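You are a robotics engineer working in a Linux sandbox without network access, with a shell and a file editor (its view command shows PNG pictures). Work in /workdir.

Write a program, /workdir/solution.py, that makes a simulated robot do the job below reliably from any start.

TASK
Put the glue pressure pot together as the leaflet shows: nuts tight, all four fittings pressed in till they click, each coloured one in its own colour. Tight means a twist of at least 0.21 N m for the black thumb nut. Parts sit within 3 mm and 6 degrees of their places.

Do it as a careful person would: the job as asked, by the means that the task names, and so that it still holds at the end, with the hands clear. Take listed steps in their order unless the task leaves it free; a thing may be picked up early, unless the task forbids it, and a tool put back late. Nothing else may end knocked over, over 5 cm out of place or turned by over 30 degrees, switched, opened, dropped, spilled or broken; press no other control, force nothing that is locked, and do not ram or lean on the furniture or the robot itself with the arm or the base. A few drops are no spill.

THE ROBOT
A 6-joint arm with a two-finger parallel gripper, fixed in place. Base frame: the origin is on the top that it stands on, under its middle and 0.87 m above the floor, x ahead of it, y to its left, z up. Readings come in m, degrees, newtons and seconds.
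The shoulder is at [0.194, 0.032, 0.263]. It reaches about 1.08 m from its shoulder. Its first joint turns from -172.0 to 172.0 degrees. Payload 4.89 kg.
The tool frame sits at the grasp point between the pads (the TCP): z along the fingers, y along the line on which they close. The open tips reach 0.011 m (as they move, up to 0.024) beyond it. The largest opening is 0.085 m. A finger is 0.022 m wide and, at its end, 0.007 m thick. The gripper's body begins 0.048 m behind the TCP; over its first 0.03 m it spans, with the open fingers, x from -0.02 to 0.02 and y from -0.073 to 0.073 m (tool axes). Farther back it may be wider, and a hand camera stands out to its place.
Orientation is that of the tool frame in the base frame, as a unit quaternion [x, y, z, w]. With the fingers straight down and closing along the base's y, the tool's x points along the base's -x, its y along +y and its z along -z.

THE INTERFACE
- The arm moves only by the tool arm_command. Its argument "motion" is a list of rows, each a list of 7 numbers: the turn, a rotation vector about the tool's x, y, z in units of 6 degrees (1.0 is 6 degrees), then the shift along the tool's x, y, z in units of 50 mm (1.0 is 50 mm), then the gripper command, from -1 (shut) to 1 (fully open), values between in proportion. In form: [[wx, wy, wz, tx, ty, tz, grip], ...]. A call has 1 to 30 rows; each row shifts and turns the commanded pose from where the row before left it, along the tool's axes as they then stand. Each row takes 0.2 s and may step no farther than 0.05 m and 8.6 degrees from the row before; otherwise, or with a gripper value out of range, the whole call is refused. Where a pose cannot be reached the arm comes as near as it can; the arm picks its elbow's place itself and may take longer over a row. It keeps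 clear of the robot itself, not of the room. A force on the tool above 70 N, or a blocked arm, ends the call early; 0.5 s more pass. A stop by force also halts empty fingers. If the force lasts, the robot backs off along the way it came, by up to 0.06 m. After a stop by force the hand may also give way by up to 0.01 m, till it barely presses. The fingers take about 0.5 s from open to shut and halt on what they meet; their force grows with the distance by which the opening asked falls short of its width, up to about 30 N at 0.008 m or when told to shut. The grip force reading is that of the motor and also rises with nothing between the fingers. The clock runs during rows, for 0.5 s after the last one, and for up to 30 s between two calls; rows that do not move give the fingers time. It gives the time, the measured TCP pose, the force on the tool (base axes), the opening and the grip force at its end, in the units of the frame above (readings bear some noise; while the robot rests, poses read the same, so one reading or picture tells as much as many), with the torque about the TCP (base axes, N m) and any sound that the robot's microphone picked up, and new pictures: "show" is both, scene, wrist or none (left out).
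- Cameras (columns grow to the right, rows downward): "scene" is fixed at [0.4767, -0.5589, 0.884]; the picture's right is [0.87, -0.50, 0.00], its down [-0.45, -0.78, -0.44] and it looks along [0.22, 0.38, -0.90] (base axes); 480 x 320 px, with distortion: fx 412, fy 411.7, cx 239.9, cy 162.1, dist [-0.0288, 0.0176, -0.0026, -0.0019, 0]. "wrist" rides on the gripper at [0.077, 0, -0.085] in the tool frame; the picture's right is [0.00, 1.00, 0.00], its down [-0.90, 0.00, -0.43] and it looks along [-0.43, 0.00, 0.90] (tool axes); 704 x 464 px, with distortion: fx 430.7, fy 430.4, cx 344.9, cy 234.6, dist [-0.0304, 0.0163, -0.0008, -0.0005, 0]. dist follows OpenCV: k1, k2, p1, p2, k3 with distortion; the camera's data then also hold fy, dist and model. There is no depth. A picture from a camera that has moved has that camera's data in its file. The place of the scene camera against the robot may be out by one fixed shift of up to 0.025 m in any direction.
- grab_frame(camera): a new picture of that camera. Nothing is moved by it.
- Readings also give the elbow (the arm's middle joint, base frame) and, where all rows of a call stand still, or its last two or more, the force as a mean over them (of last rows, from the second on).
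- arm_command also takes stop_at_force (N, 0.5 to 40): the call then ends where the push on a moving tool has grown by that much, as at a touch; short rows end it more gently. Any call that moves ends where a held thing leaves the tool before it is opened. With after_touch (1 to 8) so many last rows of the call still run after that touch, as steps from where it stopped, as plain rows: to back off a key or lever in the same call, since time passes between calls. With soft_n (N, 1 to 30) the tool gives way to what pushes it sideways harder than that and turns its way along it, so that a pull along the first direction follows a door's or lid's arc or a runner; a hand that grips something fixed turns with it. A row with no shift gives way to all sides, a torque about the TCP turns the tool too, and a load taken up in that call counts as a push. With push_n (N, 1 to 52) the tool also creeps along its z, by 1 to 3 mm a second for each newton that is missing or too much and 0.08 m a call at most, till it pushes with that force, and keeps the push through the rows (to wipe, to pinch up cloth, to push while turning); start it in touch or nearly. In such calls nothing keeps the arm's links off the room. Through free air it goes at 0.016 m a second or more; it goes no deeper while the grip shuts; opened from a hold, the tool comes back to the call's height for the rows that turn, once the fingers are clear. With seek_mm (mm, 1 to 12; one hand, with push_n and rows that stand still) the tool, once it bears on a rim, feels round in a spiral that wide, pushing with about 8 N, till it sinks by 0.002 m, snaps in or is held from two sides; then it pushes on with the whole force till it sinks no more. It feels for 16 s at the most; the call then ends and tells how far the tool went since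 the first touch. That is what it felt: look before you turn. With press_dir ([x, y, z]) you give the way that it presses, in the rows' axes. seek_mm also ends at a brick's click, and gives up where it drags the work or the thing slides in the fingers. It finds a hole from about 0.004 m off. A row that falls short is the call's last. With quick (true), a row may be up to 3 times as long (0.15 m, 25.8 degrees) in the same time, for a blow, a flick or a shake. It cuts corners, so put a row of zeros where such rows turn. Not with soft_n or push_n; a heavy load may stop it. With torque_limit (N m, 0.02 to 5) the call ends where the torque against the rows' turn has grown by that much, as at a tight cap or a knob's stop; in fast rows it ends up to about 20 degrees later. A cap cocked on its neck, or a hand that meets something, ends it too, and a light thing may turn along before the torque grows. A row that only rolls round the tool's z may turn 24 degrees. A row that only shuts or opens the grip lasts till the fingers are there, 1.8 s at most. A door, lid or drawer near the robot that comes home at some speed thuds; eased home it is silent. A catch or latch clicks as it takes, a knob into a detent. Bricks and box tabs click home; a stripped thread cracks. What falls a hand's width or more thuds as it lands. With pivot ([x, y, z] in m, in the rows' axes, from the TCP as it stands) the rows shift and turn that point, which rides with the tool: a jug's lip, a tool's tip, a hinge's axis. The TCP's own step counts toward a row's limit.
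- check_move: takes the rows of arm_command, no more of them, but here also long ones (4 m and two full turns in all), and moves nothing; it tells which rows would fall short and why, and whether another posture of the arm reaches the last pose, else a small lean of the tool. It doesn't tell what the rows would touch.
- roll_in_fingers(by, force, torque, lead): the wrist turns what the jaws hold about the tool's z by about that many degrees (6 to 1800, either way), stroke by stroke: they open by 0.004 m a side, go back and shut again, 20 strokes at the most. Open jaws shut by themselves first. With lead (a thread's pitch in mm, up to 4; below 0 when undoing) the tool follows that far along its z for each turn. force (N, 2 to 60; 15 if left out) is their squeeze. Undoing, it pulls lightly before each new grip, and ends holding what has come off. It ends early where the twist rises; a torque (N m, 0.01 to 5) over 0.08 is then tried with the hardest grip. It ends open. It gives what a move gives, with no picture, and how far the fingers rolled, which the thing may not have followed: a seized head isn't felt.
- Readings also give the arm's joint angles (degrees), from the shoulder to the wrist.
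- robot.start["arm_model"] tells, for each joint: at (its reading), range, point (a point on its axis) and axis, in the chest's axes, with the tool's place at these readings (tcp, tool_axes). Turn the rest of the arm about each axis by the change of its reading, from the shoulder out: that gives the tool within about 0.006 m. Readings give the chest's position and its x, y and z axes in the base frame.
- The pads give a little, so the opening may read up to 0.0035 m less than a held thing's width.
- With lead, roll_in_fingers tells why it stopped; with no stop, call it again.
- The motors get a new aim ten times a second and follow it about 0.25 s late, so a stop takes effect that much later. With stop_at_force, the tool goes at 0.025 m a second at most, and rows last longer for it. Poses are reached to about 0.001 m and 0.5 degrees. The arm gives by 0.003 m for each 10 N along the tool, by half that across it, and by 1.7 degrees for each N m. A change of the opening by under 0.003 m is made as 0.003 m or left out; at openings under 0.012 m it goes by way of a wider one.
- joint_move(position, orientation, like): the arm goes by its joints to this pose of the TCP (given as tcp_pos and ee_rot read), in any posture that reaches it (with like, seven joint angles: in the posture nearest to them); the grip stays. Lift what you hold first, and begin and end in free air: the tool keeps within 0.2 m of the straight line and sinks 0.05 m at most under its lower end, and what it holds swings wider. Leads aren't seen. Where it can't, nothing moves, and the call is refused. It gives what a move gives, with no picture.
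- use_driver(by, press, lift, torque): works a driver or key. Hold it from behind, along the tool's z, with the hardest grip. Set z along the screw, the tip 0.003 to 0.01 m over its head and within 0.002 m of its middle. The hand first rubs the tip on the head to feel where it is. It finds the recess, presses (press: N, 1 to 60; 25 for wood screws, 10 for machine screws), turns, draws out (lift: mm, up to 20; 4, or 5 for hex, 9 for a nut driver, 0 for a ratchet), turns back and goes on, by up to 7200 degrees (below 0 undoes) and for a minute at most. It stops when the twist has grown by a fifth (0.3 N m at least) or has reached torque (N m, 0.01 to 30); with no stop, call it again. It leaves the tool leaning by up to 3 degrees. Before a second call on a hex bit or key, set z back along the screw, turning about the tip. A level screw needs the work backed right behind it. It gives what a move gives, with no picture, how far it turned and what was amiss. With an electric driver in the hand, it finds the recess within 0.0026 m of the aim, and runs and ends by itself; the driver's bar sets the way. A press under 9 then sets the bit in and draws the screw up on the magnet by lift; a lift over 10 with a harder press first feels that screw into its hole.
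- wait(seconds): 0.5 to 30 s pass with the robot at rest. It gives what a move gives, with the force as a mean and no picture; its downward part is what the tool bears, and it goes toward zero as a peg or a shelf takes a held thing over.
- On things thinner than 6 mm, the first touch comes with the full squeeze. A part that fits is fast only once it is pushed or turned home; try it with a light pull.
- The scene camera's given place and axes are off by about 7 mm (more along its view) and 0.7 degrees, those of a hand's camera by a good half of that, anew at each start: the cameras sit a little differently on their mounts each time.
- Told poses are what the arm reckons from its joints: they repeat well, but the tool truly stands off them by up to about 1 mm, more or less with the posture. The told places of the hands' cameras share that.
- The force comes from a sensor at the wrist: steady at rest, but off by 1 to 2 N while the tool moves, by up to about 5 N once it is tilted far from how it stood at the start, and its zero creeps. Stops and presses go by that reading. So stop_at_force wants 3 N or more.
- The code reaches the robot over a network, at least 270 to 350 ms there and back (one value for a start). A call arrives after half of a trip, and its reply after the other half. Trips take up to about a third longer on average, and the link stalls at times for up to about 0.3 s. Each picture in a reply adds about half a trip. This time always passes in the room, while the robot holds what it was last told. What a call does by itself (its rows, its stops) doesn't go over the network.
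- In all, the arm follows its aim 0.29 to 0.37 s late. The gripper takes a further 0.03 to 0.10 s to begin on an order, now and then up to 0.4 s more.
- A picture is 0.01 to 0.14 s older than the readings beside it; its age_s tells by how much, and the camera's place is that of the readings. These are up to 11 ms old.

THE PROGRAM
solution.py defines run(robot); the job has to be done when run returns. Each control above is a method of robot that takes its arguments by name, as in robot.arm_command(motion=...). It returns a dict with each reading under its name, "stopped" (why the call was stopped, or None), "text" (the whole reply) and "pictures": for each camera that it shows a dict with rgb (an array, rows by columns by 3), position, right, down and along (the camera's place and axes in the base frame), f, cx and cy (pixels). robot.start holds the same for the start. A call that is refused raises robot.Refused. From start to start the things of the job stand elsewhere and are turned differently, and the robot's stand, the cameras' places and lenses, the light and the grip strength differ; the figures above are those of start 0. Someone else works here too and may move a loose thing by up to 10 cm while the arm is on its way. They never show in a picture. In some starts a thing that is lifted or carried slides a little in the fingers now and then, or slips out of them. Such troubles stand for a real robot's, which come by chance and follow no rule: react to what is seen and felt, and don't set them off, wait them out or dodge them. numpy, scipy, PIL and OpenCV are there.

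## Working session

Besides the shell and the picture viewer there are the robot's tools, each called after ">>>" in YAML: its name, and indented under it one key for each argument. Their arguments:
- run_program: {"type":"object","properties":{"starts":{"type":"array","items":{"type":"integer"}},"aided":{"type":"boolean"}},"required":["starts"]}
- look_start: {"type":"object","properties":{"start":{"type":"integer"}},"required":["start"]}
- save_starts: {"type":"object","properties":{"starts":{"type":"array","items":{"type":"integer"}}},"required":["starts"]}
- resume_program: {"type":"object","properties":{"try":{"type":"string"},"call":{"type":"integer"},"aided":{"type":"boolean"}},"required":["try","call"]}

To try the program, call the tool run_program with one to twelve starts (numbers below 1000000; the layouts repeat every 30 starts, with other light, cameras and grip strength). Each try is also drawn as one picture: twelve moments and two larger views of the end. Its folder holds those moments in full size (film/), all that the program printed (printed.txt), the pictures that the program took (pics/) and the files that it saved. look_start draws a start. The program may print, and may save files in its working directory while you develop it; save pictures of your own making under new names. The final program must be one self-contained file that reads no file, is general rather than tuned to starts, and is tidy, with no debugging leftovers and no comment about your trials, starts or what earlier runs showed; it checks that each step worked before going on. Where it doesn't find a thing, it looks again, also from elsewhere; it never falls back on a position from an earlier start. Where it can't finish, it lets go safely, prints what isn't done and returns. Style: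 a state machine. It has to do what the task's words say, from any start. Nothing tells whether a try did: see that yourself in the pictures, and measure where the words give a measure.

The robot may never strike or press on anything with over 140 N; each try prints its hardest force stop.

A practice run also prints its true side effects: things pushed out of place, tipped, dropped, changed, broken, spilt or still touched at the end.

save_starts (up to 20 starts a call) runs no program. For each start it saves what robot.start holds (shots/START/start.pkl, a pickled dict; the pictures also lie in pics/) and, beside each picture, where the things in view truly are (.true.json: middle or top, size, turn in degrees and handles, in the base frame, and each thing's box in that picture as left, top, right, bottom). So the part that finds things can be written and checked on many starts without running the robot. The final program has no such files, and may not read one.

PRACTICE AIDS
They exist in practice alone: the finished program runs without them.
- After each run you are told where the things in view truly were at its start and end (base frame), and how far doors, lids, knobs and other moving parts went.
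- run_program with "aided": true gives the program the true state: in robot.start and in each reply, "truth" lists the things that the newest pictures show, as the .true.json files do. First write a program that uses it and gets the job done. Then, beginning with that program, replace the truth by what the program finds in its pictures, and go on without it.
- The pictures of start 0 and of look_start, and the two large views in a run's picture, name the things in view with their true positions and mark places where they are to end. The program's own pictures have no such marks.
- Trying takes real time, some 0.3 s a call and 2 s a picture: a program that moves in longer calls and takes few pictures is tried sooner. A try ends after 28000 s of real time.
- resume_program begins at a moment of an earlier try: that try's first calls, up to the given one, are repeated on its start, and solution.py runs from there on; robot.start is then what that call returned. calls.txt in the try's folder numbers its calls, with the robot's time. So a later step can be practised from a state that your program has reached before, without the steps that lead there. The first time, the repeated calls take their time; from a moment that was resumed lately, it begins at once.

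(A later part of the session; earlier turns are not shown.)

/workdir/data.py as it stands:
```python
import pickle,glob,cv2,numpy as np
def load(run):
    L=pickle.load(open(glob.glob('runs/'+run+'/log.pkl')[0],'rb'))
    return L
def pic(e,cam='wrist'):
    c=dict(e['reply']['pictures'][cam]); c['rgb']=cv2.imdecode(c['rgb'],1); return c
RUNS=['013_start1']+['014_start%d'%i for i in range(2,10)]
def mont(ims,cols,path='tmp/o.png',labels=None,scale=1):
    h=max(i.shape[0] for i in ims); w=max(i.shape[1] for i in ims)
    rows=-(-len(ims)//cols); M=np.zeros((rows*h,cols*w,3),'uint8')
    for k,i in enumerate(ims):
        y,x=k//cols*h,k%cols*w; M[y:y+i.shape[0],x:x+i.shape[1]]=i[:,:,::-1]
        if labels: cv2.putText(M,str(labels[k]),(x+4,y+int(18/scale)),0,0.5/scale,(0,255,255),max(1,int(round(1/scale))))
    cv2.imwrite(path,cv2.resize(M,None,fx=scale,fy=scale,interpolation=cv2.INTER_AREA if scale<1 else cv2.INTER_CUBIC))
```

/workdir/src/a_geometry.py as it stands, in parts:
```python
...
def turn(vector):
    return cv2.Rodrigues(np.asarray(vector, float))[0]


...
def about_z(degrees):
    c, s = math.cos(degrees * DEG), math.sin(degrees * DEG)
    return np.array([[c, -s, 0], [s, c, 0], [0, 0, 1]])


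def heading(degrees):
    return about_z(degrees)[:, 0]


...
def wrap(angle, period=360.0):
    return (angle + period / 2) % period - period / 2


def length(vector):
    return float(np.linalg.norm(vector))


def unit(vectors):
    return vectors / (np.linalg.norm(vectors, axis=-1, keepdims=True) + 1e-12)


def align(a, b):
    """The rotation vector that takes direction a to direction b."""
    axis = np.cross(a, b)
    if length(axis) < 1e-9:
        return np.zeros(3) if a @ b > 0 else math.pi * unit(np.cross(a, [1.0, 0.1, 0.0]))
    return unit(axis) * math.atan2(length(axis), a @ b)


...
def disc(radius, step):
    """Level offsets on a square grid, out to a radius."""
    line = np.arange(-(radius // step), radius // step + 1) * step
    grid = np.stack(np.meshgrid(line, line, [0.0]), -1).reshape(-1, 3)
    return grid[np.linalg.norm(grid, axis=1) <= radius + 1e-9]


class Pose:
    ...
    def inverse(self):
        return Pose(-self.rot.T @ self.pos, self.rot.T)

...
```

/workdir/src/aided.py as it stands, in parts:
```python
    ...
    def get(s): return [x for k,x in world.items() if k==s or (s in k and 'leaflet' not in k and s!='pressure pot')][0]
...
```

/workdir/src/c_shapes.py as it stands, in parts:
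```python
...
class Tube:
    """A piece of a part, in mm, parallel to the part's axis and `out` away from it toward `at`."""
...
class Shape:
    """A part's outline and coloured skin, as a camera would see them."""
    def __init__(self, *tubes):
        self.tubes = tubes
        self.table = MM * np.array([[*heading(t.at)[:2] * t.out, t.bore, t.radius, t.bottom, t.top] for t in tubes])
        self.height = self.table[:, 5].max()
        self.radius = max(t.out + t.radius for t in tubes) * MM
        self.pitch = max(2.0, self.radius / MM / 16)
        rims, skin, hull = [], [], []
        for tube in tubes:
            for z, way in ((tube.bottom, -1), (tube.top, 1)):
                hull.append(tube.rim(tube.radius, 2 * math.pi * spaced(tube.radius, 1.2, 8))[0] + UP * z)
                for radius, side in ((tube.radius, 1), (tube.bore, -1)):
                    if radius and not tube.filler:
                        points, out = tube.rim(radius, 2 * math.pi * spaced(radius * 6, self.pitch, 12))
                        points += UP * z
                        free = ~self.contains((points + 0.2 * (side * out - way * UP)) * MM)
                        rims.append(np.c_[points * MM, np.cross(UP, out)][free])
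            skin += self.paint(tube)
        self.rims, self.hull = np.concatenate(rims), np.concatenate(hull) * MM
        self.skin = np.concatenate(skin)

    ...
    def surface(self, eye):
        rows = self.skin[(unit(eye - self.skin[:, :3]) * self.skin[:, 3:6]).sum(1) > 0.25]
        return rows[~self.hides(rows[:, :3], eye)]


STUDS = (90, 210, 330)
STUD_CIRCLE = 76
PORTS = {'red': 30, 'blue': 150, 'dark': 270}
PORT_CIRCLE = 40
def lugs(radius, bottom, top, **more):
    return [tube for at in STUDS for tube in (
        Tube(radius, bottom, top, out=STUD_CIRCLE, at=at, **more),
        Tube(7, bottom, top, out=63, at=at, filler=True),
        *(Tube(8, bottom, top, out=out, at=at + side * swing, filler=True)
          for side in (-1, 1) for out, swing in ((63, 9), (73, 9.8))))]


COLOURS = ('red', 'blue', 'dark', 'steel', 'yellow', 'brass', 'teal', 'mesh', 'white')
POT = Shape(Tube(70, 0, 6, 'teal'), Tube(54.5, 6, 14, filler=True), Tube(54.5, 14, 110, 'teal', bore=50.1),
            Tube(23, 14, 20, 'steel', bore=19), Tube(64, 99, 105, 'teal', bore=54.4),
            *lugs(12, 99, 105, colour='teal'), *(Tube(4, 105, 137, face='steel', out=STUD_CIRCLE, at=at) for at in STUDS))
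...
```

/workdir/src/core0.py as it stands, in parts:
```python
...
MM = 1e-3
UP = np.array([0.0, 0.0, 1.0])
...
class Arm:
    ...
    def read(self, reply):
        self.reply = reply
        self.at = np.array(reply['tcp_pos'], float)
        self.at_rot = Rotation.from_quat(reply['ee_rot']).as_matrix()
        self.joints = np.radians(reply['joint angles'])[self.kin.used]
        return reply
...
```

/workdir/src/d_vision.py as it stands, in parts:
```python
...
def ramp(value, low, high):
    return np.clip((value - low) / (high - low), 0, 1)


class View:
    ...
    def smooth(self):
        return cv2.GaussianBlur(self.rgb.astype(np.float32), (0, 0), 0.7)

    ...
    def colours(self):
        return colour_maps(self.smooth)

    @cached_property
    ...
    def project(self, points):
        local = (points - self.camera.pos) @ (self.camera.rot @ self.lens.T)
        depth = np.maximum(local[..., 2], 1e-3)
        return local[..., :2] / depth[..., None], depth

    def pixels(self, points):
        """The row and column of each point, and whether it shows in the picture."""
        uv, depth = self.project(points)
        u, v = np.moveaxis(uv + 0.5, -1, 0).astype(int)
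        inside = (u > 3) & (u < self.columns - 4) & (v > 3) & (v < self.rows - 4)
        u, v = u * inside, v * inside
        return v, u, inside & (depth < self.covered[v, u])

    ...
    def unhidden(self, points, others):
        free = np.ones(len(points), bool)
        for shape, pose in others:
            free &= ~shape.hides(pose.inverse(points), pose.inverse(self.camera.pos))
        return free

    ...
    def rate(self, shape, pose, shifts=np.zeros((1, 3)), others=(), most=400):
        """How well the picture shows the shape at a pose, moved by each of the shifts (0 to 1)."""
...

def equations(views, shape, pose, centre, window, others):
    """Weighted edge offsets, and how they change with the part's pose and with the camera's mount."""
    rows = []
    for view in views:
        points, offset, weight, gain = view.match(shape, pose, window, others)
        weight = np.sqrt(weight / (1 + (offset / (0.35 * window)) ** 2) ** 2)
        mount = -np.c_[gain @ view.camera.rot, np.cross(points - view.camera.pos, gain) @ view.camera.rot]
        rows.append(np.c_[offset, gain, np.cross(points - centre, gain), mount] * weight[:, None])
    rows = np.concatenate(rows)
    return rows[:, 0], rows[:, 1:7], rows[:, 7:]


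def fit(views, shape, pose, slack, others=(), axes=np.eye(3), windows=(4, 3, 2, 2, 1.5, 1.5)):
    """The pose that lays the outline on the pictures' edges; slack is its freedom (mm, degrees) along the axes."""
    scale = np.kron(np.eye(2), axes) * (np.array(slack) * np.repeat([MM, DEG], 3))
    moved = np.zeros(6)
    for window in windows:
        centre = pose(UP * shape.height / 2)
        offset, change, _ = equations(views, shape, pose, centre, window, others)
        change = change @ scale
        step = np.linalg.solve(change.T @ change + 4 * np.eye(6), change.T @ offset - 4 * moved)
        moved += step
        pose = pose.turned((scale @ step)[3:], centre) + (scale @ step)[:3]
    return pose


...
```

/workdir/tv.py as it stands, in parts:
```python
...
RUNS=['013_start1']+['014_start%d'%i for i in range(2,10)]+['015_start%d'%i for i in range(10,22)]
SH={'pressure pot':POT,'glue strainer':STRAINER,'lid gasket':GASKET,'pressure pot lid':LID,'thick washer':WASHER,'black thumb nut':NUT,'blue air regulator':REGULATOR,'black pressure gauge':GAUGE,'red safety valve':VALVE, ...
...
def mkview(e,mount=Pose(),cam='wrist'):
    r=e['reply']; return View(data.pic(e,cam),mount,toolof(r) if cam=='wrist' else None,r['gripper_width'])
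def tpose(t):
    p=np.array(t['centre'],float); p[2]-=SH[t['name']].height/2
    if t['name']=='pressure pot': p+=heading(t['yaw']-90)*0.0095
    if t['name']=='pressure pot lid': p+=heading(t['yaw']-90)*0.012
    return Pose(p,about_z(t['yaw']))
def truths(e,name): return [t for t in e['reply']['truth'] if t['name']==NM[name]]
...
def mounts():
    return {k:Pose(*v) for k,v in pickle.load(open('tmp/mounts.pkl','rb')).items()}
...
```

```bash
cd /workdir && python3 - <<'EOF'
s=open('src/c_shapes.py').read()
i=s.index("POT = Shape(")
s=s[:i]+'''POT = Shape(Tube(69.8, 0, 6, 'teal'), Tube(54.5, 6, 14, filler=True), Tube(54.5, 14, 110, 'teal', bore=50.1),
            Tube(23.1, 14, 20, 'steel', bore=18.9), Tube(63.9, 99, 105, 'teal', bore=54.4),
            *lugs(12.3, 99, 105, colour='teal'),
            *(Tube(3.9, 105, 136.4, face='steel', out=STUD_CIRCLE, at=at) for at in STUDS))
LID = Shape(Tube(63.8, 0, 8), Tube(13, 8, 30, bore=5.2), *lugs(12.4, 0, 8, bore=4.75, face='steel'),
            *(Tube(10.9, 8, 14, colour, bore=5.2, out=PORT_CIRCLE, at=at) for colour, at in PORTS.items()))
STRAINER = Shape(Tube(17.3, 0, 3), Tube(17.1, 3, 65.7, 'mesh'), Tube(18, 65.7, 76, 'yellow', bore=8.8))
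GASKET = Shape(Tube(63.5, 0.2, 8, 'red', bore=55.2))
WASHER = Shape(Tube(11, 0, 8, 'steel', bore=4.4, face='steel'))
NUT = Shape(Tube(8.3, 0, 5.3, 'dark', bore=4.2), Tube(14.4, 5.3, 17, 'dark', bore=4.2))
RISER = Shape(Tube(4.8, 0.3, 71.3, 'brass'), Tube(10.4, 71.3, 89, 'brass', hexagon=True), Tube(4, 89, 106.5, 'brass'))
REGULATOR = Shape(Tube(4.75, 0.6, 13, 'brass'), Tube(12, 13, 36), Tube(12.6, 36, 58.3, 'blue'))
GAUGE = Shape(Tube(4.75, 0.6, 13, 'brass'), Tube(8, 13, 23.5, 'brass', hexagon=True),
              Tube(19.8, 23.5, 42.4, 'dark'), Tube(18.1, 42.4, 43, face='white'))
VALVE = Shape(Tube(4.75, 0.6, 13, 'brass'), Tube(8.6, 13, 21.5, 'brass', hexagon=True), Tube(8.7, 21.5, 45.8, 'red'))


'''
open('src/c_shapes.py','w').write(s)
EOF
cat > t_col.py <<'EOF'
from tv import *
import tv,collections
tv.colour_maps=lambda s: np.ones((9,)+s.shape[:2],np.float32)
M=mounts(); D=collections.defaultdict(list)
rng=np.random.default_rng(0)
for ri,run in enumerate(RUNS):
    L=data.load(run)
    for e in L:
        name=e['name'] if e['tag'] in('near','pre','hover') else 'pot' if e['tag'] in('pot','potlabel','surveypot') else 'lid' if e['tag'] in('cal','surveylid') else None
        if not name or not truths(e,name): continue
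        v=mkview(e,M[run]); t=min(truths(e,name),key=lambda t:length(np.array(t['centre'])-v.tool.pos))
        if t['tilt']>2: continue
        T=tpose(t); sh=SH[t['name']]
        if name=='pot': T.pos[2]=-0.130
        oth=[]
        if e['tag'] in('near','pre') and name in('red','blue','gauge','riser'):
            oth=[(Shape(Tube(16,0,30 if name=='riser' else 14,'red',bore=6)),Pose(np.r_[T.pos[:2],-0.122]))]
        p=fit([v],sh,T,(0.7,0.7,0.2,0.1,0.1,2),oth,windows=(4,3,2))
        sk=sh.surface(p.inverse(v.camera.pos)); sk=sk[v.unhidden(p(sk[:,:3]),oth)]
        vv,uu,ok=v.pixels(p(sk[:,:3]))
        for s,c in zip(sk[ok],v.smooth[vv[ok],uu[ok]]):
            D[(name,COLOURS[int(s[6])],'top' if s[5]>0.5 else 'side','hand' if e['tag']=='hover' else 'free')].append([*c,ri])
        def bg(key,P):
            vv,uu,ok=v.pixels(P); D[('bg',key,'','')]+= [[*c,ri] for c in v.smooth[vv[ok],uu[ok]]]
        ring=lambda r: np.array([p.pos+heading(a)*r for a in range(0,360,20)])
        if e['tag']!='hover' and name in('washer','nut'): bg('board',ring(0.021))
        if e['tag']=='near' and name=='gasket': bg('board',ring(0.035))
        if name=='pot': bg('mat',ring(0.12))
        if e['tag']=='surveylid': bg('bench',ring(0.2)[2:9])
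pickle.dump({k:np.array(a) for k,a in D.items()},open('tmp/col.pkl','wb'))
EOF
python3 t_col.py; cat > t_col2.py <<'EOF'
import pickle,numpy as np
D=pickle.load(open('tmp/col.pkl','rb'))
for k in sorted(D):
    a=D[k]; l=np.log(a[:,:3]+6); f=lambda x:' '.join('%5.2f'%q for q in np.percentile(x,[5,25,50,75,95]))
    print('%-32s n%6d  r/g %s | b/g %s | max %s'%(' '.join(k),len(a),f(l[:,0]-l[:,1]),f(l[:,2]-l[:,1]),np.percentile(a[:,:3].max(1),[5,25,50,75,95]).round()))
for k in [('bg','board','',''),('bg','mat','',''),('gauge','white','top','free'),('nut','dark','top','free'),('pot','teal','top','free'),('strainer','yellow','top','free')]:
    a=D[k]; print(k)
    l=np.log(a[:,:3]+6)
    for nm,x in (('r/g',l[:,0]-l[:,1]),('b/g',l[:,2]-l[:,1]),('g/100',a[:,1]/100)): print('  ',nm,' '.join('%5.2f'%np.median(x[a[:,3]==r]) for r in range(21)))
EOF
python3 t_col2.py
```

```text
bg bench                         n   106  r/g  0.22  0.26  0.29  0.31  0.35 | b/g -0.48 -0.41 -0.37 -0.35 -0.33 | max [107. 127. 138. 151. 171.]
bg board                         n  5149  r/g  0.08  0.19  0.22  0.25  0.29 | b/g -0.48 -0.41 -0.37 -0.34 -0.11 | max [ 63. 101. 129. 155. 195.]
bg mat                           n  1466  r/g -0.60 -0.30 -0.26 -0.22  0.06 | b/g -0.30 -0.19 -0.16 -0.12  0.09 | max [ 54.  91. 106. 121. 152.]
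blue blue side free              n   984  r/g -0.44 -0.31 -0.19 -0.09  0.02 | b/g  0.09  0.21  0.27  0.33  0.42 | max [ 52.  63.  71.  80. 101.]
blue blue side hand              n   702  r/g -0.44 -0.34 -0.27 -0.21 -0.12 | b/g  0.16  0.26  0.30  0.34  0.40 | max [26. 46. 58. 70. 83.]
blue blue top free               n  1302  r/g -0.51 -0.44 -0.38 -0.32 -0.23 | b/g  0.35  0.41  0.44  0.47  0.51 | max [ 86. 115. 140. 159. 188.]
blue blue top hand               n   620  r/g -0.47 -0.39 -0.30 -0.22 -0.12 | b/g  0.25  0.35  0.40  0.44  0.48 | max [ 35.  57.  72.  86. 114.]
gasket red side free             n   609  r/g  0.86  0.95  1.01  1.07  1.15 | b/g -0.78 -0.63 -0.54 -0.46 -0.35 | max [48. 57. 68. 78. 95.]
gasket red side hand             n    92  r/g  0.62  0.88  0.92  0.95  1.05 | b/g -0.44 -0.37 -0.33 -0.29 -0.15 | max [ 55.  75.  90.  99. 122.]
gasket red top free              n  2355  r/g  0.76  0.82  0.86  0.89  0.95 | b/g -0.33 -0.28 -0.24 -0.20 -0.15 | max [122. 153. 173. 194. 214.]
gasket red top hand              n   485  r/g  0.75  0.81  0.86  0.89  0.98 | b/g -0.35 -0.30 -0.26 -0.22 -0.17 | max [ 43. 149. 175. 193. 212.]
gauge brass side hand            n     2  r/g  0.15  0.16  0.18  0.19  0.20 | b/g -0.49 -0.47 -0.44 -0.42 -0.39 | max [24. 30. 37. 44. 50.]
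gauge dark side free             n  1690  r/g  0.15  0.20  0.24  0.27  0.31 | b/g -0.48 -0.40 -0.34 -0.29 -0.16 | max [33. 40. 46. 53. 69.]
gauge dark side hand             n   805  r/g -0.01  0.06  0.11  0.14  0.19 | b/g -0.27 -0.17 -0.12 -0.09 -0.03 | max [20. 24. 29. 34. 62.]
gauge white top free             n  2982  r/g -0.01  0.02  0.04  0.07  0.10 | b/g -0.10 -0.08 -0.05 -0.03  0.02 | max [111. 165. 199. 231. 254.]
gauge white top hand             n  1278  r/g -0.03  0.01  0.03  0.08  0.15 | b/g -0.17 -0.09 -0.03 -0.00  0.05 | max [ 69. 117. 151. 179. 223.]
lid blue side free               n   203  r/g -0.32 -0.24 -0.15 -0.04  0.06 | b/g  0.02  0.18  0.31  0.38  0.46 | max [24. 38. 50. 62. 95.]
lid blue side hand               n    21  r/g -0.31 -0.22 -0.14 -0.09 -0.01 | b/g  0.16  0.21  0.32  0.36  0.41 | max [31. 36. 43. 48. 53.]
lid blue top free                n   883  r/g -0.44 -0.36 -0.19 -0.12 -0.06 | b/g  0.20  0.27  0.32  0.43  0.47 | max [106. 131. 146. 163. 186.]
lid blue top hand                n    17  r/g -0.39 -0.37 -0.32 -0.30 -0.28 | b/g  0.31  0.36  0.40  0.42  0.43 | max [101. 137. 143. 150. 162.]
lid dark side free               n   114  r/g -0.02  0.04  0.08  0.12  0.19 | b/g -0.21 -0.12 -0.04 -0.00  0.05 | max [ 9. 13. 17. 23. 41.]
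lid dark top free                n  1008  r/g  0.00  0.04  0.07  0.11  0.15 | b/g -0.13 -0.07 -0.03 -0.00  0.04 | max [ 26.  39.  51.  90. 112.]
lid dark top hand                n   126  r/g -0.01  0.03  0.06  0.10  0.14 | b/g -0.10 -0.03  0.01  0.04  0.09 | max [20. 27. 34. 44. 60.]
lid red side free                n   210  r/g  0.22  0.51  0.68  0.81  0.99 | b/g -0.32 -0.16 -0.11 -0.07 -0.04 | max [ 28.  41.  59.  78. 110.]
lid red side hand                n    21  r/g  0.74  0.81  0.88  0.91  1.07 | b/g -0.14 -0.11 -0.07 -0.04 -0.02 | max [64. 68. 76. 87. 94.]
lid red top free                 n   885  r/g  0.50  0.61  0.75  0.95  1.04 | b/g -0.21 -0.14 -0.11 -0.09 -0.06 | max [139. 174. 195. 213. 245.]
lid red top hand                 n    18  r/g  0.64  0.90  1.01  1.05  1.19 | b/g -0.18 -0.13 -0.09 -0.06 -0.00 | max [158. 179. 195. 198. 220.]
lid steel top free               n  2940  r/g -0.00  0.02  0.05  0.08  0.12 | b/g -0.15 -0.08 -0.05 -0.03  0.01 | max [ 81. 151. 198. 229. 255.]
lid steel top hand               n   312  r/g -0.00  0.02  0.05  0.08  0.10 | b/g -0.11 -0.07 -0.05 -0.02  0.03 | max [107. 146. 168. 201. 235.]
nut dark side free               n  1634  r/g  0.14  0.19  0.23  0.26  0.32 | b/g -0.53 -0.43 -0.38 -0.33 -0.23 | max [16. 22. 30. 38. 50.]
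nut dark side hand               n  1010  r/g -0.09  0.01  0.06  0.10  0.15 | b/g -0.22 -0.13 -0.08 -0.04  0.02 | max [18. 25. 29. 35. 73.]
nut dark top free                n  5108  r/g  0.00  0.04  0.07  0.10  0.14 | b/g -0.16 -0.09 -0.05 -0.03 -0.01 | max [30. 48. 67. 79. 94.]
nut dark top hand                n  2142  r/g -0.02  0.02  0.05  0.09  0.14 | b/g -0.16 -0.08 -0.05 -0.03  0.01 | max [13. 19. 25. 35. 48.]
pot steel top free               n  2198  r/g -0.01  0.00  0.03  0.06  0.11 | b/g -0.12 -0.06 -0.03 -0.01  0.01 | max [103. 166. 211. 241. 255.]
pot teal side free               n   314  r/g -0.52 -0.38 -0.01  0.05  0.10 | b/g -0.17 -0.11 -0.08  0.00  0.05 | max [ 47.  58.  86. 120. 144.]
pot teal top free                n  6615  r/g -0.39 -0.31 -0.24 -0.17 -0.09 | b/g -0.06 -0.01  0.02  0.05  0.08 | max [ 66.  90. 108. 125. 149.]
red brass side free              n   425  r/g  0.47  0.54  0.57  0.61  0.68 | b/g -1.93 -1.69 -1.48 -1.21 -0.87 | max [ 62.  72.  79.  88. 101.]
red brass side hand              n   303  r/g  0.23  0.31  0.37  0.48  0.78 | b/g -1.76 -1.37 -1.15 -0.91 -0.50 | max [ 42.  68.  92. 109. 126.]
red red side free                n  1056  r/g  0.88  1.07  1.13  1.17  1.25 | b/g -0.57 -0.47 -0.43 -0.38 -0.30 | max [ 76.  89. 100. 117. 147.]
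red red side hand                n   580  r/g  0.74  0.93  1.12  1.30  1.50 | b/g -0.41 -0.27 -0.19 -0.13 -0.04 | max [ 14.  30.  58.  88. 169.]
red red top free                 n   672  r/g  0.72  0.99  1.07  1.16  1.24 | b/g -0.25 -0.16 -0.12 -0.08 -0.02 | max [ 90. 112. 151. 178. 219.]
red red top hand                 n   278  r/g  0.30  0.66  0.84  0.97  1.21 | b/g -0.25 -0.16 -0.11 -0.08 -0.00 | max [ 51.  79. 101. 123. 169.]
riser brass side free            n  1312  r/g  0.09  0.26  0.39  0.45  0.51 | b/g -1.62 -1.26 -1.02 -0.83 -0.60 | max [ 52.  73.  91. 106. 128.]
riser brass side hand            n  1478  r/g  0.07  0.18  0.27  0.40  0.54 | b/g -1.40 -1.09 -0.62 -0.29 -0.07 | max [ 24.  60.  78.  97. 122.]
riser brass top free             n   986  r/g  0.23  0.28  0.32  0.35  0.40 | b/g -1.33 -1.20 -1.10 -1.02 -0.90 | max [ 69. 101. 127. 155. 202.]
riser brass top hand             n   479  r/g  0.16  0.25  0.30  0.36  0.56 | b/g -1.37 -1.20 -1.02 -0.89 -0.69 | max [ 28.  46.  87. 139. 226.]
strainer mesh side free          n  1903  r/g  0.06  0.12  0.17  0.22  0.27 | b/g -0.66 -0.45 -0.38 -0.34 -0.29 | max [ 51.  61.  67.  78. 104.]
strainer mesh side hand          n  2110  r/g -0.07 -0.02  0.02  0.08  0.23 | b/g -0.68 -0.24 -0.17 -0.13 -0.10 | max [30. 37. 44. 52. 89.]
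strainer mesh top free           n   504  r/g  0.20  0.26  0.29  0.34  0.39 | b/g -1.52 -1.36 -1.22 -0.99 -0.53 | max [24. 29. 34. 41. 58.]
strainer mesh top hand           n   208  r/g  0.24  0.28  0.31  0.35  0.41 | b/g -1.41 -1.24 -1.13 -1.04 -0.89 | max [ 20.  23.  26.  37. 137.]
strainer yellow side free        n   610  r/g  0.16  0.20  0.23  0.27  0.31 | b/g -1.23 -1.09 -0.99 -0.86 -0.65 | max [ 77.  92. 105. 120. 159.]
strainer yellow side hand        n   493  r/g  0.13  0.25  0.29  0.32  0.35 | b/g -1.25 -1.14 -1.03 -0.85 -0.34 | max [ 59.  85.  99. 115. 142.]
strainer yellow top free         n  1722  r/g  0.17  0.21  0.23  0.26  0.30 | b/g -1.20 -1.07 -0.97 -0.88 -0.75 | max [136. 169. 196. 217. 251.]
strainer yellow top hand         n   845  r/g  0.18  0.22  0.25  0.29  0.34 | b/g -1.36 -1.17 -0.99 -0.81 -0.58 | max [ 64. 102. 127. 156. 188.]
washer steel top free            n  3060  r/g -0.01  0.00  0.04  0.07  0.12 | b/g -0.15 -0.08 -0.05 -0.01  0.02 | max [ 63. 123. 195. 245. 255.]
washer steel top hand            n  1418  r/g -0.02  0.01  0.04  0.07  0.11 | b/g -0.16 -0.09 -0.05  0.01  0.05 | max [ 47.  71. 110. 184. 254.]
('bg', 'board', '', '')
   r/g  0.19  0.27  0.22  0.20  0.16  0.25  0.26  0.21  0.28  0.17  0.23  0.19  0.23  0.27  0.20  0.22  0.23  0.21  0.22  0.27  0.17
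   b/g -0.34 -0.43 -0.36 -0.38 -0.33 -0.39 -0.40 -0.37 -0.47 -0.35 -0.35 -0.34 -0.42 -0.48 -0.36 -0.39 -0.41 -0.36 -0.36 -0.39 -0.35
   g/100  1.03  0.93  0.99  0.97  1.02  1.01  0.92  1.06  0.83  1.34  1.00  1.17  1.08  1.16  1.15  0.92  1.39  1.01  1.03  0.71  1.05
('bg', 'mat', '', '')
   r/g -0.28 -0.20 -0.26 -0.29 -0.33 -0.23 -0.23 -0.26 -0.20 -0.31 -0.26 -0.28 -0.25 -0.22 -0.29 -0.27 -0.24 -0.28 -0.25 -0.22 -0.32
   b/g -0.15 -0.22 -0.17 -0.18 -0.13 -0.19 -0.19 -0.16 -0.24 -0.13 -0.16 -0.14 -0.21 -0.27 -0.15 -0.18 -0.21 -0.15 -0.17 -0.17 -0.14
   g/100  1.03  0.96  1.10  1.12  1.00  1.00  1.02  1.14  0.85  1.24  1.04  1.15  0.99  1.21  1.11  1.11  1.47  1.05  1.00  0.76  1.05
('gauge', 'white', 'top', 'free')
   r/g  0.02  0.08  0.06  0.04 -0.02  0.08  0.08  0.03  0.08  0.02  0.05  0.02  0.04  0.06  0.03  0.02  0.03  0.04  0.04  0.08  0.02
   b/g -0.02 -0.08 -0.06 -0.07 -0.00 -0.08 -0.07 -0.03 -0.09 -0.02 -0.03 -0.01 -0.07 -0.10 -0.04 -0.04 -0.07 -0.04 -0.03 -0.04 -0.06
   g/100  1.91  1.62  2.33  2.08  1.72  1.43  1.66  1.86  1.48  1.99  1.94  2.13  1.97  2.00  2.40  2.23  2.10  1.58  1.82  1.27  2.10
('nut', 'dark', 'top', 'free')
   r/g  0.04  0.12  0.06  0.05 -0.00  0.10  0.10  0.07  0.14  0.02  0.07  0.03  0.08  0.13  0.03  0.08  0.09  0.05  0.07  0.13  0.00
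   b/g -0.03 -0.10 -0.04 -0.06 -0.01 -0.07 -0.07 -0.05 -0.16 -0.02 -0.03 -0.02 -0.08 -0.16 -0.04 -0.08 -0.09 -0.04 -0.05 -0.07 -0.02
   g/100  0.67  0.57  0.64  0.66  0.68  0.65  0.57  0.63  0.47  0.76  0.65  0.72  0.62  0.68  0.69  0.56  0.91  0.61  0.63  0.41  0.65
('pot', 'teal', 'top', 'free')
   r/g -0.25 -0.21 -0.29 -0.29 -0.29 -0.28 -0.20 -0.24 -0.19 -0.29 -0.23 -0.26 -0.24 -0.19 -0.25 -0.28 -0.22 -0.25 -0.23 -0.18 -0.28
   b/g  0.04 -0.02  0.03  0.02  0.06  0.01  0.00  0.03 -0.06  0.06  0.04  0.05 -0.01 -0.07  0.04  0.02 -0.01  0.04  0.02  0.01  0.05
   g/100  1.02  1.02  1.18  1.16  1.02  1.09  0.95  1.11  0.81  1.28  1.03  1.12  1.00  1.18  1.12  1.14  1.47  1.00  1.00  0.70  1.01
('strainer', 'yellow', 'top', 'free')
   r/g  0.20  0.28  0.26  0.22  0.17  0.27  0.26  0.22  0.28  0.19  0.24  0.20  0.23  0.26  0.22  0.22  0.23  0.22  0.23  0.29  0.19
   b/g -0.83 -1.10 -1.06 -1.14 -0.83 -1.14 -0.96 -0.94 -1.04 -0.99 -0.85 -0.86 -0.95 -1.16 -0.88 -1.07 -1.03 -1.04 -0.85 -1.04 -1.00
   g/100  1.45  1.20  1.74  1.64  1.47  1.71  1.43  1.48  1.16  1.83  1.43  1.71  1.46  1.67  1.79  1.71  1.78  1.32  1.40  1.03  1.30
```

```bash
cd /workdir && python3 - <<'EOF'
s=open('src/c_shapes.py').read()
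s=s.replace("COLOURS = ('red', 'blue', 'dark', 'steel', 'yellow', 'brass', 'teal', 'mesh', 'white')","COLOURS = ('red', 'blue', 'yellow', 'teal', 'steel', 'dark', 'mesh')")
s=s.replace("'brass'","'yellow'").replace("face='white'","face='steel'")
s=s.replace("""        self.height = self.table[:, 5].max()
""","""        self.height = self.table[:, 5].max()
        self.middle = UP * self.height / 2
""")
s+='''@dataclass(frozen=True, eq=False)
class Kind:
    """A sort of part, with the patch of colour that it is spotted by (place and radius in mm)."""
    name: str
    shape: Shape
    colour: str
    patch: tuple
    size: float
    period: float = 0


POT_KIND = Kind('pot', POT, 'teal', (0, 0, 90), 50, 120)
KINDS = dict(pot=POT_KIND,
 strainer=Kind('strainer', STRAINER, 'yellow', (0, 0, 73), 18),
 gasket=Kind('gasket', GASKET, 'red', (0, 0, 6), 63),
 lid=Kind('lid', LID, 'blue', (*heading(PORTS['blue'])[:2] * PORT_CIRCLE, 14), 11, 360),
 washer=Kind('washer', WASHER, 'steel', (0, 0, 6), 11),
 nut=Kind('nut', NUT, 'dark', (0, 0, 12), 14),
 riser=Kind('riser', RISER, 'yellow', (0, 0, 85), 12, 60),
 blue=Kind('regulator', REGULATOR, 'blue', (0, 0, 50), 13),
 gauge=Kind('gauge', GAUGE, 'steel', (0, 0, 40), 18),
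 red=Kind('valve', VALVE, 'red', (0, 0, 36), 10, 60))


'''
open('src/c_shapes.py','w').write(s)
s=open('src/d_vision.py').read()
s=s.replace("""        return colour_maps(self.smooth)
""","""        \"\"\"How well each pixel fits each of the COLOURS (0 to 1).\"\"\"
        r, g, b = np.moveaxis(np.log(self.smooth + 6), -1, 0)
        warm, cool, light = r - g, b - g, self.smooth.max(axis=2)
        light = light / np.percentile(light, 65)
        red, blue, yellow = ramp(warm + cool / 2, 0.2, 0.38), ramp(cool, 0.08, 0.2), ramp(-cool, 0.55, 0.75)
        grey = ramp(np.hypot(warm - 0.05, cool + 0.06), 0.3, 0.17)
        return np.array([red, blue, yellow * (1 - red), ramp(-warm, 0.04, 0.14) * ramp(cool, -0.17, -0.08) * (1 - blue),
                         grey * ramp(light, 0.25, 0.45),
                         np.maximum(ramp(light, 0.48, 0.33), grey * ramp(light, 0.9, 0.68)) * (1 - red) * (1 - blue),
                         ramp(light, 0.9, 0.65) * (1 - red) * (1 - blue)])
""")
s=s.replace("pose(UP * shape.height / 2)","pose(shape.middle)")
s=s.replace('''def equations(''','''def spots(view, kind, centre, reach, count):
    """Rays toward the likeliest patches of a part's colour that are within reach of a place."""
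    shrink = max(1.0, kind.size * MM * view.lens[0, 0] / view.project(centre)[1] / 3)
    colour = view.colours[COLOURS.index(kind.colour)] * np.isinf(view.covered)
    colour = cv2.resize(colour, None, fx=1 / shrink, fy=1 / shrink, interpolation=cv2.INTER_AREA)
    stands_out = np.subtract(*(cv2.GaussianBlur(colour, (0, 0), blur, borderType=cv2.BORDER_CONSTANT) for blur in (2.2, 6)))
    v, u = np.nonzero((stands_out == cv2.dilate(stands_out, np.ones((5, 5)))) & (stands_out > 0.012))
    rays = unit(np.c_[(u + 0.5) * shrink, (v + 0.5) * shrink, np.ones(len(u))] @ np.linalg.inv(view.lens).T) @ view.camera.rot.T
    near = (np.linalg.norm(np.cross(rays, centre - view.camera.pos), axis=1) < reach) & (rays[:, 2] < -0.3)
    return rays[near][np.argsort(-stands_out[v, u][near])[:count]]


def attitudes(kind, tilts):
    """Orientations to try for a part that rests with any of these tilts."""
    step = min(15, 0.2 / kind.shape.radius)
    return [about_z(yaw) @ turn([0, tilt * DEG, 0]) for tilt in tilts
            for yaw in (np.arange(0, 360, step) if tilt % 180 else np.arange(0, kind.period or 1, step))]


def settle(view, shape, pose, across, along, others=(), most=150):
    """The best-rated pose within a distance across the line of sight and another along it, with its rating."""
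    sight = pose(shape.middle) - view.camera.pos
    pixel = length(sight) / view.lens[0, 0]
    deeper = length(sight) * 3 * pixel / shape.radius
    depths = np.arange(-(along // deeper), along // deeper + 1) * deeper
    shifts = disc(across, max(1.5 * pixel, across / 16)) @ turn(align(UP, -unit(sight))).T
    shifts = (shifts + depths[:, None, None] * unit(sight)).reshape(-1, 3)
    scores = view.rate(shape, pose, shifts, others, most)
    return scores.max(), pose + shifts[scores.argmax()]


def find(view, kind, place, reach, spread=12 * MM, tilts=(0,), others=(), count=5):
    """(rating, pose) for parts of a kind that rest within reach of a place and about at its height, best first."""
    shape, patch, found = kind.shape, np.array(kind.patch) * MM, []
    for ray in spots(view, kind, place + UP * patch[2] * (max(tilts) == 0), reach + kind.size * MM, count):
        trials = []
        for rot in attitudes(kind, tilts):
            height = place[2] + ((patch - shape.hull) @ rot[2]).max()
            pose = Pose(view.camera.pos + ray * (height - view.camera.pos[2]) / ray[2] - rot @ patch, rot)
            trials.append(settle(view, shape, pose, 0.8 * kind.size * MM, spread, others, 80))
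        for _, pose in sorted(trials, key=lambda trial: -trial[0])[:4]:
            pose = settle(view, shape, pose, kind.size * MM / 8, 10 * MM, others)[1]
            lean = 0.01 if pose.tilt % 180 < 1 else 6
            pose = fit([view], shape, pose, (3, 3, 1.5, lean, lean, 6), others)
            found.append((view.rate(shape, pose, others=others)[0], pose))
    distinct = []
    for score, pose in sorted(found, key=lambda entry: -entry[0]):
        if all(length(pose(shape.middle) - other(shape.middle)) > 1.5 * shape.radius for _, other in distinct):
            distinct.append((score, pose))
    return distinct


def equations(''')
open('src/d_vision.py','w').write(s)
EOF
cat > t_find.py <<'EOF'
from tv import *
import time,collections
M=mounts(); R=collections.defaultdict(list)
mode=sys.argv[1]; runs=RUNS[int(sys.argv[2])::2]
HOLD=Shape(Tube(16,0,14,'red',bore=6))
for run in runs:
    L=data.load(run)
    for i,e in enumerate(L):
        if mode=='survey': names={'surveypot':['pot'],'surveyfit':['strainer','gasket','riser','blue','gauge','red'],'surveylid':['lid','washer','nut']}.get(e['tag'],[])
        else: names=[e['name']] if e['tag']==mode else []
        if not names: continue
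        v=mkview(e,M[run] if mode!='survey' else Pose())
        for name in names:
            TT=[t for t in truths(e,name) if t['tilt']<5 and t['foot_top_z'][0]<-0.11]
            if not TT: continue
            k=KINDS[name]; aim=v.camera.pos+v.camera.rot[:,2]*(-0.122-v.camera.pos[2])/v.camera.rot[2,2]
            t0=time.time()
            if mode!='survey':
                TT=[min(TT,key=lambda t:length(np.array(t['centre'])-(aim if mode=='near' else v.tool.pos)))]; aim=np.r_[TT[0]['centre'][:2],-0.122]
            F=find(v,k,aim if name!='pot' else aim+UP*0.05,0.5 if mode=='survey' else 0.12,spread=0.15 if name=='pot' else 0.02 if mode=='survey' else 0.012,count=8 if mode=='survey' else 5)
            dt=time.time()-t0; used=set()
            allT=[tpose(t) for t in truths(e,name)]
            false=max([s for s,p in F if min(length((p.pos-T.pos)[:2]) for T in allT)>0.015]+[0])
            for t in TT:
                T=tpose(t); c=[(s,p) for s,p in F if length((p.pos-T.pos)[:2])<0.015]
                if not c: print('MISS',run,i,name,'false %.2f'%false); continue
                s,p=c[0]; d=(p.pos-T.pos)/MM; dy=wrap(p.yaw-T.yaw,k.period) if k.period else 0
                R[name].append([s,false,length(d[:2]),abs(d[2]),abs(dy),dt])
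                if s<false+0.05: print('WEAK',run,i,name,'%.2f false %.2f'%(s,false))
for n,a in R.items():
    a=np.array(a); print('%-9s n%3d score min %.2f med %.2f | false max %.2f | xy med %.1f max %.1f | z med %.1f max %.1f | yaw med %.1f max %.1f | t %.1f'%(n,len(a),a[:,0].min(),np.median(a[:,0]),a[:,1].max(),np.median(a[:,2]),a[:,2].max(),np.median(a[:,3]),a[:,3].max(),np.median(a[:,4]),a[:,4].max(),a[:,5].mean()))
EOF
export OMP_NUM_THREADS=1 OPENBLAS_NUM_THREADS=1; for m in survey near pre; do echo == $m; python3 t_find.py $m 0 > tmp/d1.txt & python3 t_find.py $m 1 > tmp/d2.txt; wait; cat tmp/d1.txt tmp/d2.txt; done
```

```text
== survey
pot       n 11 score min 0.58 med 0.71 | false max 0.03 | xy med 2.7 max 6.9 | z med 5.0 max 14.9 | yaw med 0.7 max 1.1 | t 13.2
strainer  n 11 score min 0.65 med 0.71 | false max 0.19 | xy med 2.7 max 6.3 | z med 0.5 max 0.8 | yaw med 0.0 max 0.0 | t 0.2
gasket    n 11 score min 0.72 med 0.85 | false max 0.00 | xy med 2.0 max 9.5 | z med 2.8 max 17.4 | yaw med 0.0 max 0.0 | t 0.0
riser     n 11 score min 0.42 med 0.48 | false max 0.31 | xy med 3.0 max 9.4 | z med 0.6 max 0.9 | yaw med 0.2 max 15.1 | t 0.2
blue      n 11 score min 0.70 med 0.75 | false max 0.03 | xy med 3.6 max 5.5 | z med 4.2 max 4.7 | yaw med 0.0 max 0.0 | t 0.0
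gauge     n 11 score min 0.79 med 0.85 | false max 0.33 | xy med 2.0 max 6.5 | z med 4.9 max 6.2 | yaw med 0.0 max 0.0 | t 0.1
red       n 11 score min 0.61 med 0.63 | false max 0.14 | xy med 3.1 max 6.1 | z med 4.1 max 5.3 | yaw med 14.7 max 15.4 | t 0.2
lid       n 11 score min 0.71 med 0.84 | false max 0.09 | xy med 2.6 max 6.4 | z med 1.4 max 12.7 | yaw med 0.2 max 0.6 | t 0.8
washer    n 33 score min 0.85 med 0.87 | false max 0.57 | xy med 3.3 max 6.7 | z med 0.3 max 0.8 | yaw med 0.0 max 0.0 | t 0.0
nut       n 33 score min 0.70 med 0.75 | false max 0.42 | xy med 4.0 max 6.9 | z med 0.5 max 1.3 | yaw med 0.0 max 0.0 | t 0.0
pot       n 10 score min 0.55 med 0.74 | false max 0.04 | xy med 3.4 max 6.4 | z med 3.8 max 9.3 | yaw med 0.4 max 1.1 | t 16.7
strainer  n 10 score min 0.66 med 0.72 | false max 0.19 | xy med 3.0 max 6.3 | z med 0.5 max 0.9 | yaw med 0.0 max 0.0 | t 0.1
gasket    n 10 score min 0.77 med 0.85 | false max 0.00 | xy med 2.6 max 4.6 | z med 3.2 max 8.0 | yaw med 0.0 max 0.0 | t 0.0
riser     n 10 score min 0.42 med 0.46 | false max 0.31 | xy med 4.3 max 7.5 | z med 0.2 max 1.0 | yaw med 0.2 max 7.1 | t 0.2
blue      n 10 score min 0.71 med 0.74 | false max 0.08 | xy med 3.2 max 6.0 | z med 4.3 max 4.8 | yaw med 0.0 max 0.0 | t 0.0
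gauge     n 10 score min 0.79 med 0.83 | false max 0.37 | xy med 4.2 max 9.0 | z med 5.0 max 5.7 | yaw med 0.0 max 0.0 | t 0.1
red       n 10 score min 0.59 med 0.62 | false max 0.17 | xy med 4.5 max 11.9 | z med 4.2 max 6.1 | yaw med 14.8 max 26.6 | t 0.2
lid       n 10 score min 0.62 med 0.80 | false max 0.09 | xy med 3.5 max 8.0 | z med 1.2 max 10.0 | yaw med 0.2 max 0.5 | t 0.7
washer    n 30 score min 0.84 med 0.88 | false max 0.56 | xy med 4.3 max 8.1 | z med 0.2 max 1.1 | yaw med 0.0 max 0.0 | t 0.0
nut       n 30 score min 0.69 med 0.74 | false max 0.41 | xy med 4.0 max 7.1 | z med 0.6 max 1.3 | yaw med 0.0 max 0.0 | t 0.0
== near
MISS 014_start5 73 nut false 0.00
strainer  n 11 score min 0.68 med 0.72 | false max 0.22 | xy med 0.7 max 1.4 | z med 0.3 max 1.1 | yaw med 0.0 max 0.0 | t 0.1
gasket    n 21 score min 0.53 med 0.86 | false max 0.06 | xy med 1.2 max 5.7 | z med 1.7 max 7.4 | yaw med 0.0 max 0.0 | t 0.1
lid       n 11 score min 0.79 med 0.83 | false max 0.00 | xy med 0.7 max 1.5 | z med 0.4 max 0.9 | yaw med 0.5 max 1.0 | t 0.9
washer    n 34 score min 0.84 med 0.86 | false max 0.39 | xy med 0.8 max 1.4 | z med 0.3 max 0.7 | yaw med 0.0 max 0.0 | t 0.1
nut       n 33 score min 0.64 med 0.69 | false max 0.30 | xy med 0.7 max 1.4 | z med 0.5 max 1.2 | yaw med 0.0 max 0.0 | t 0.1
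riser     n 12 score min 0.53 med 0.55 | false max 0.28 | xy med 0.8 max 1.7 | z med 0.5 max 1.2 | yaw med 0.5 max 3.5 | t 0.2
blue      n 11 score min 0.61 med 0.72 | false max 0.01 | xy med 1.4 max 2.5 | z med 4.6 max 5.0 | yaw med 0.0 max 0.0 | t 0.1
gauge     n 11 score min 0.83 med 0.87 | false max 0.28 | xy med 1.9 max 4.3 | z med 2.8 max 6.1 | yaw med 0.0 max 0.0 | t 0.1
red       n 11 score min 0.62 med 0.63 | false max 0.04 | xy med 2.7 max 5.9 | z med 4.6 max 5.3 | yaw med 0.3 max 4.6 | t 0.1
MISS 014_start6 65 nut false 0.00
MISS 014_start6 67 nut false 0.00
strainer  n 10 score min 0.67 med 0.71 | false max 0.20 | xy med 0.5 max 1.5 | z med 0.1 max 0.6 | yaw med 0.0 max 0.0 | t 0.1
gasket    n 21 score min 0.58 med 0.86 | false max 0.04 | xy med 0.8 max 4.1 | z med 0.5 max 5.3 | yaw med 0.0 max 0.0 | t 0.1
lid       n 10 score min 0.67 med 0.82 | false max 0.00 | xy med 1.0 max 1.9 | z med 0.3 max 0.5 | yaw med 0.2 max 0.3 | t 0.9
washer    n 33 score min 0.82 med 0.87 | false max 0.41 | xy med 0.7 max 3.1 | z med 0.3 max 7.8 | yaw med 0.0 max 0.0 | t 0.1
nut       n 29 score min 0.64 med 0.69 | false max 0.24 | xy med 0.7 max 2.3 | z med 0.4 max 1.1 | yaw med 0.0 max 0.0 | t 0.1
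riser     n 10 score min 0.50 med 0.53 | false max 0.36 | xy med 0.8 max 1.7 | z med 0.5 max 1.0 | yaw med 0.4 max 1.6 | t 0.2
blue      n 10 score min 0.64 med 0.71 | false max 0.06 | xy med 2.0 max 2.4 | z med 4.6 max 5.5 | yaw med 0.0 max 0.0 | t 0.1
gauge     n 10 score min 0.84 med 0.87 | false max 0.28 | xy med 2.0 max 2.7 | z med 2.5 max 4.2 | yaw med 0.0 max 0.0 | t 0.1
red       n 10 score min 0.61 med 0.63 | false max 0.02 | xy med 2.8 max 4.5 | z med 3.9 max 4.7 | yaw med 0.6 max 5.5 | t 0.1
== pre
MISS 014_start9 64 nut false 0.03
strainer  n 11 score min 0.67 med 0.72 | false max 0.22 | xy med 0.7 max 1.6 | z med 0.4 max 0.8 | yaw med 0.0 max 0.0 | t 0.1
gasket    n 14 score min 0.83 med 0.85 | false max 0.00 | xy med 0.9 max 1.9 | z med 0.9 max 1.8 | yaw med 0.0 max 0.0 | t 0.2
lid       n 11 score min 0.36 med 0.80 | false max 0.00 | xy med 0.7 max 2.4 | z med 0.7 max 4.2 | yaw med 0.6 max 1.0 | t 7.0
washer    n 34 score min 0.61 med 0.76 | false max 0.32 | xy med 0.7 max 1.9 | z med 0.4 max 0.8 | yaw med 0.0 max 0.0 | t 0.1
nut       n 32 score min 0.62 med 0.72 | false max 0.07 | xy med 1.0 max 4.3 | z med 0.6 max 2.4 | yaw med 0.0 max 0.0 | t 0.1
riser     n 12 score min 0.48 med 0.51 | false max 0.10 | xy med 0.8 max 1.6 | z med 0.5 max 1.1 | yaw med 0.3 max 2.5 | t 0.2
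blue      n 11 score min 0.58 med 0.64 | false max 0.00 | xy med 2.1 max 3.9 | z med 4.6 max 5.5 | yaw med 0.0 max 0.0 | t 0.1
gauge     n 11 score min 0.77 med 0.81 | false max 0.07 | xy med 1.1 max 3.0 | z med 2.5 max 4.5 | yaw med 0.0 max 0.0 | t 0.2
red       n 11 score min 0.50 med 0.56 | false max 0.00 | xy med 4.5 max 8.6 | z med 3.9 max 4.5 | yaw med 0.3 max 4.0 | t 0.1
WEAK 014_start4 58 nut 0.03 false 0.04
WEAK 015_start16 50 washer 0.01 false 0.01
strainer  n 10 score min 0.69 med 0.71 | false max 0.23 | xy med 0.9 max 2.1 | z med 0.3 max 1.2 | yaw med 0.0 max 0.0 | t 0.1
gasket    n 13 score min 0.65 med 0.84 | false max 0.00 | xy med 0.7 max 1.3 | z med 0.4 max 2.2 | yaw med 0.0 max 0.0 | t 0.2
lid       n 10 score min 0.49 med 0.80 | false max 0.00 | xy med 0.8 max 2.1 | z med 0.4 max 1.1 | yaw med 0.2 max 1.7 | t 7.3
washer    n 33 score min 0.01 med 0.70 | false max 0.32 | xy med 1.0 max 2.9 | z med 0.5 max 2.4 | yaw med 0.0 max 0.0 | t 0.1
nut       n 29 score min 0.03 med 0.70 | false max 0.07 | xy med 0.7 max 2.0 | z med 0.5 max 1.6 | yaw med 0.0 max 0.0 | t 0.1
riser     n 10 score min 0.43 med 0.48 | false max 0.11 | xy med 0.7 max 1.8 | z med 0.7 max 1.0 | yaw med 0.3 max 0.5 | t 0.2
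blue      n 10 score min 0.56 med 0.65 | false max 0.04 | xy med 2.2 max 2.9 | z med 4.2 max 5.4 | yaw med 0.0 max 0.0 | t 0.1
gauge     n 10 score min 0.77 med 0.81 | false max 0.06 | xy med 1.0 max 3.4 | z med 2.4 max 4.6 | yaw med 0.0 max 0.0 | t 0.2
red       n 10 score min 0.46 med 0.55 | false max 0.00 | xy med 5.3 max 6.8 | z med 3.8 max 5.2 | yaw med 0.5 max 4.3 | t 0.1
```

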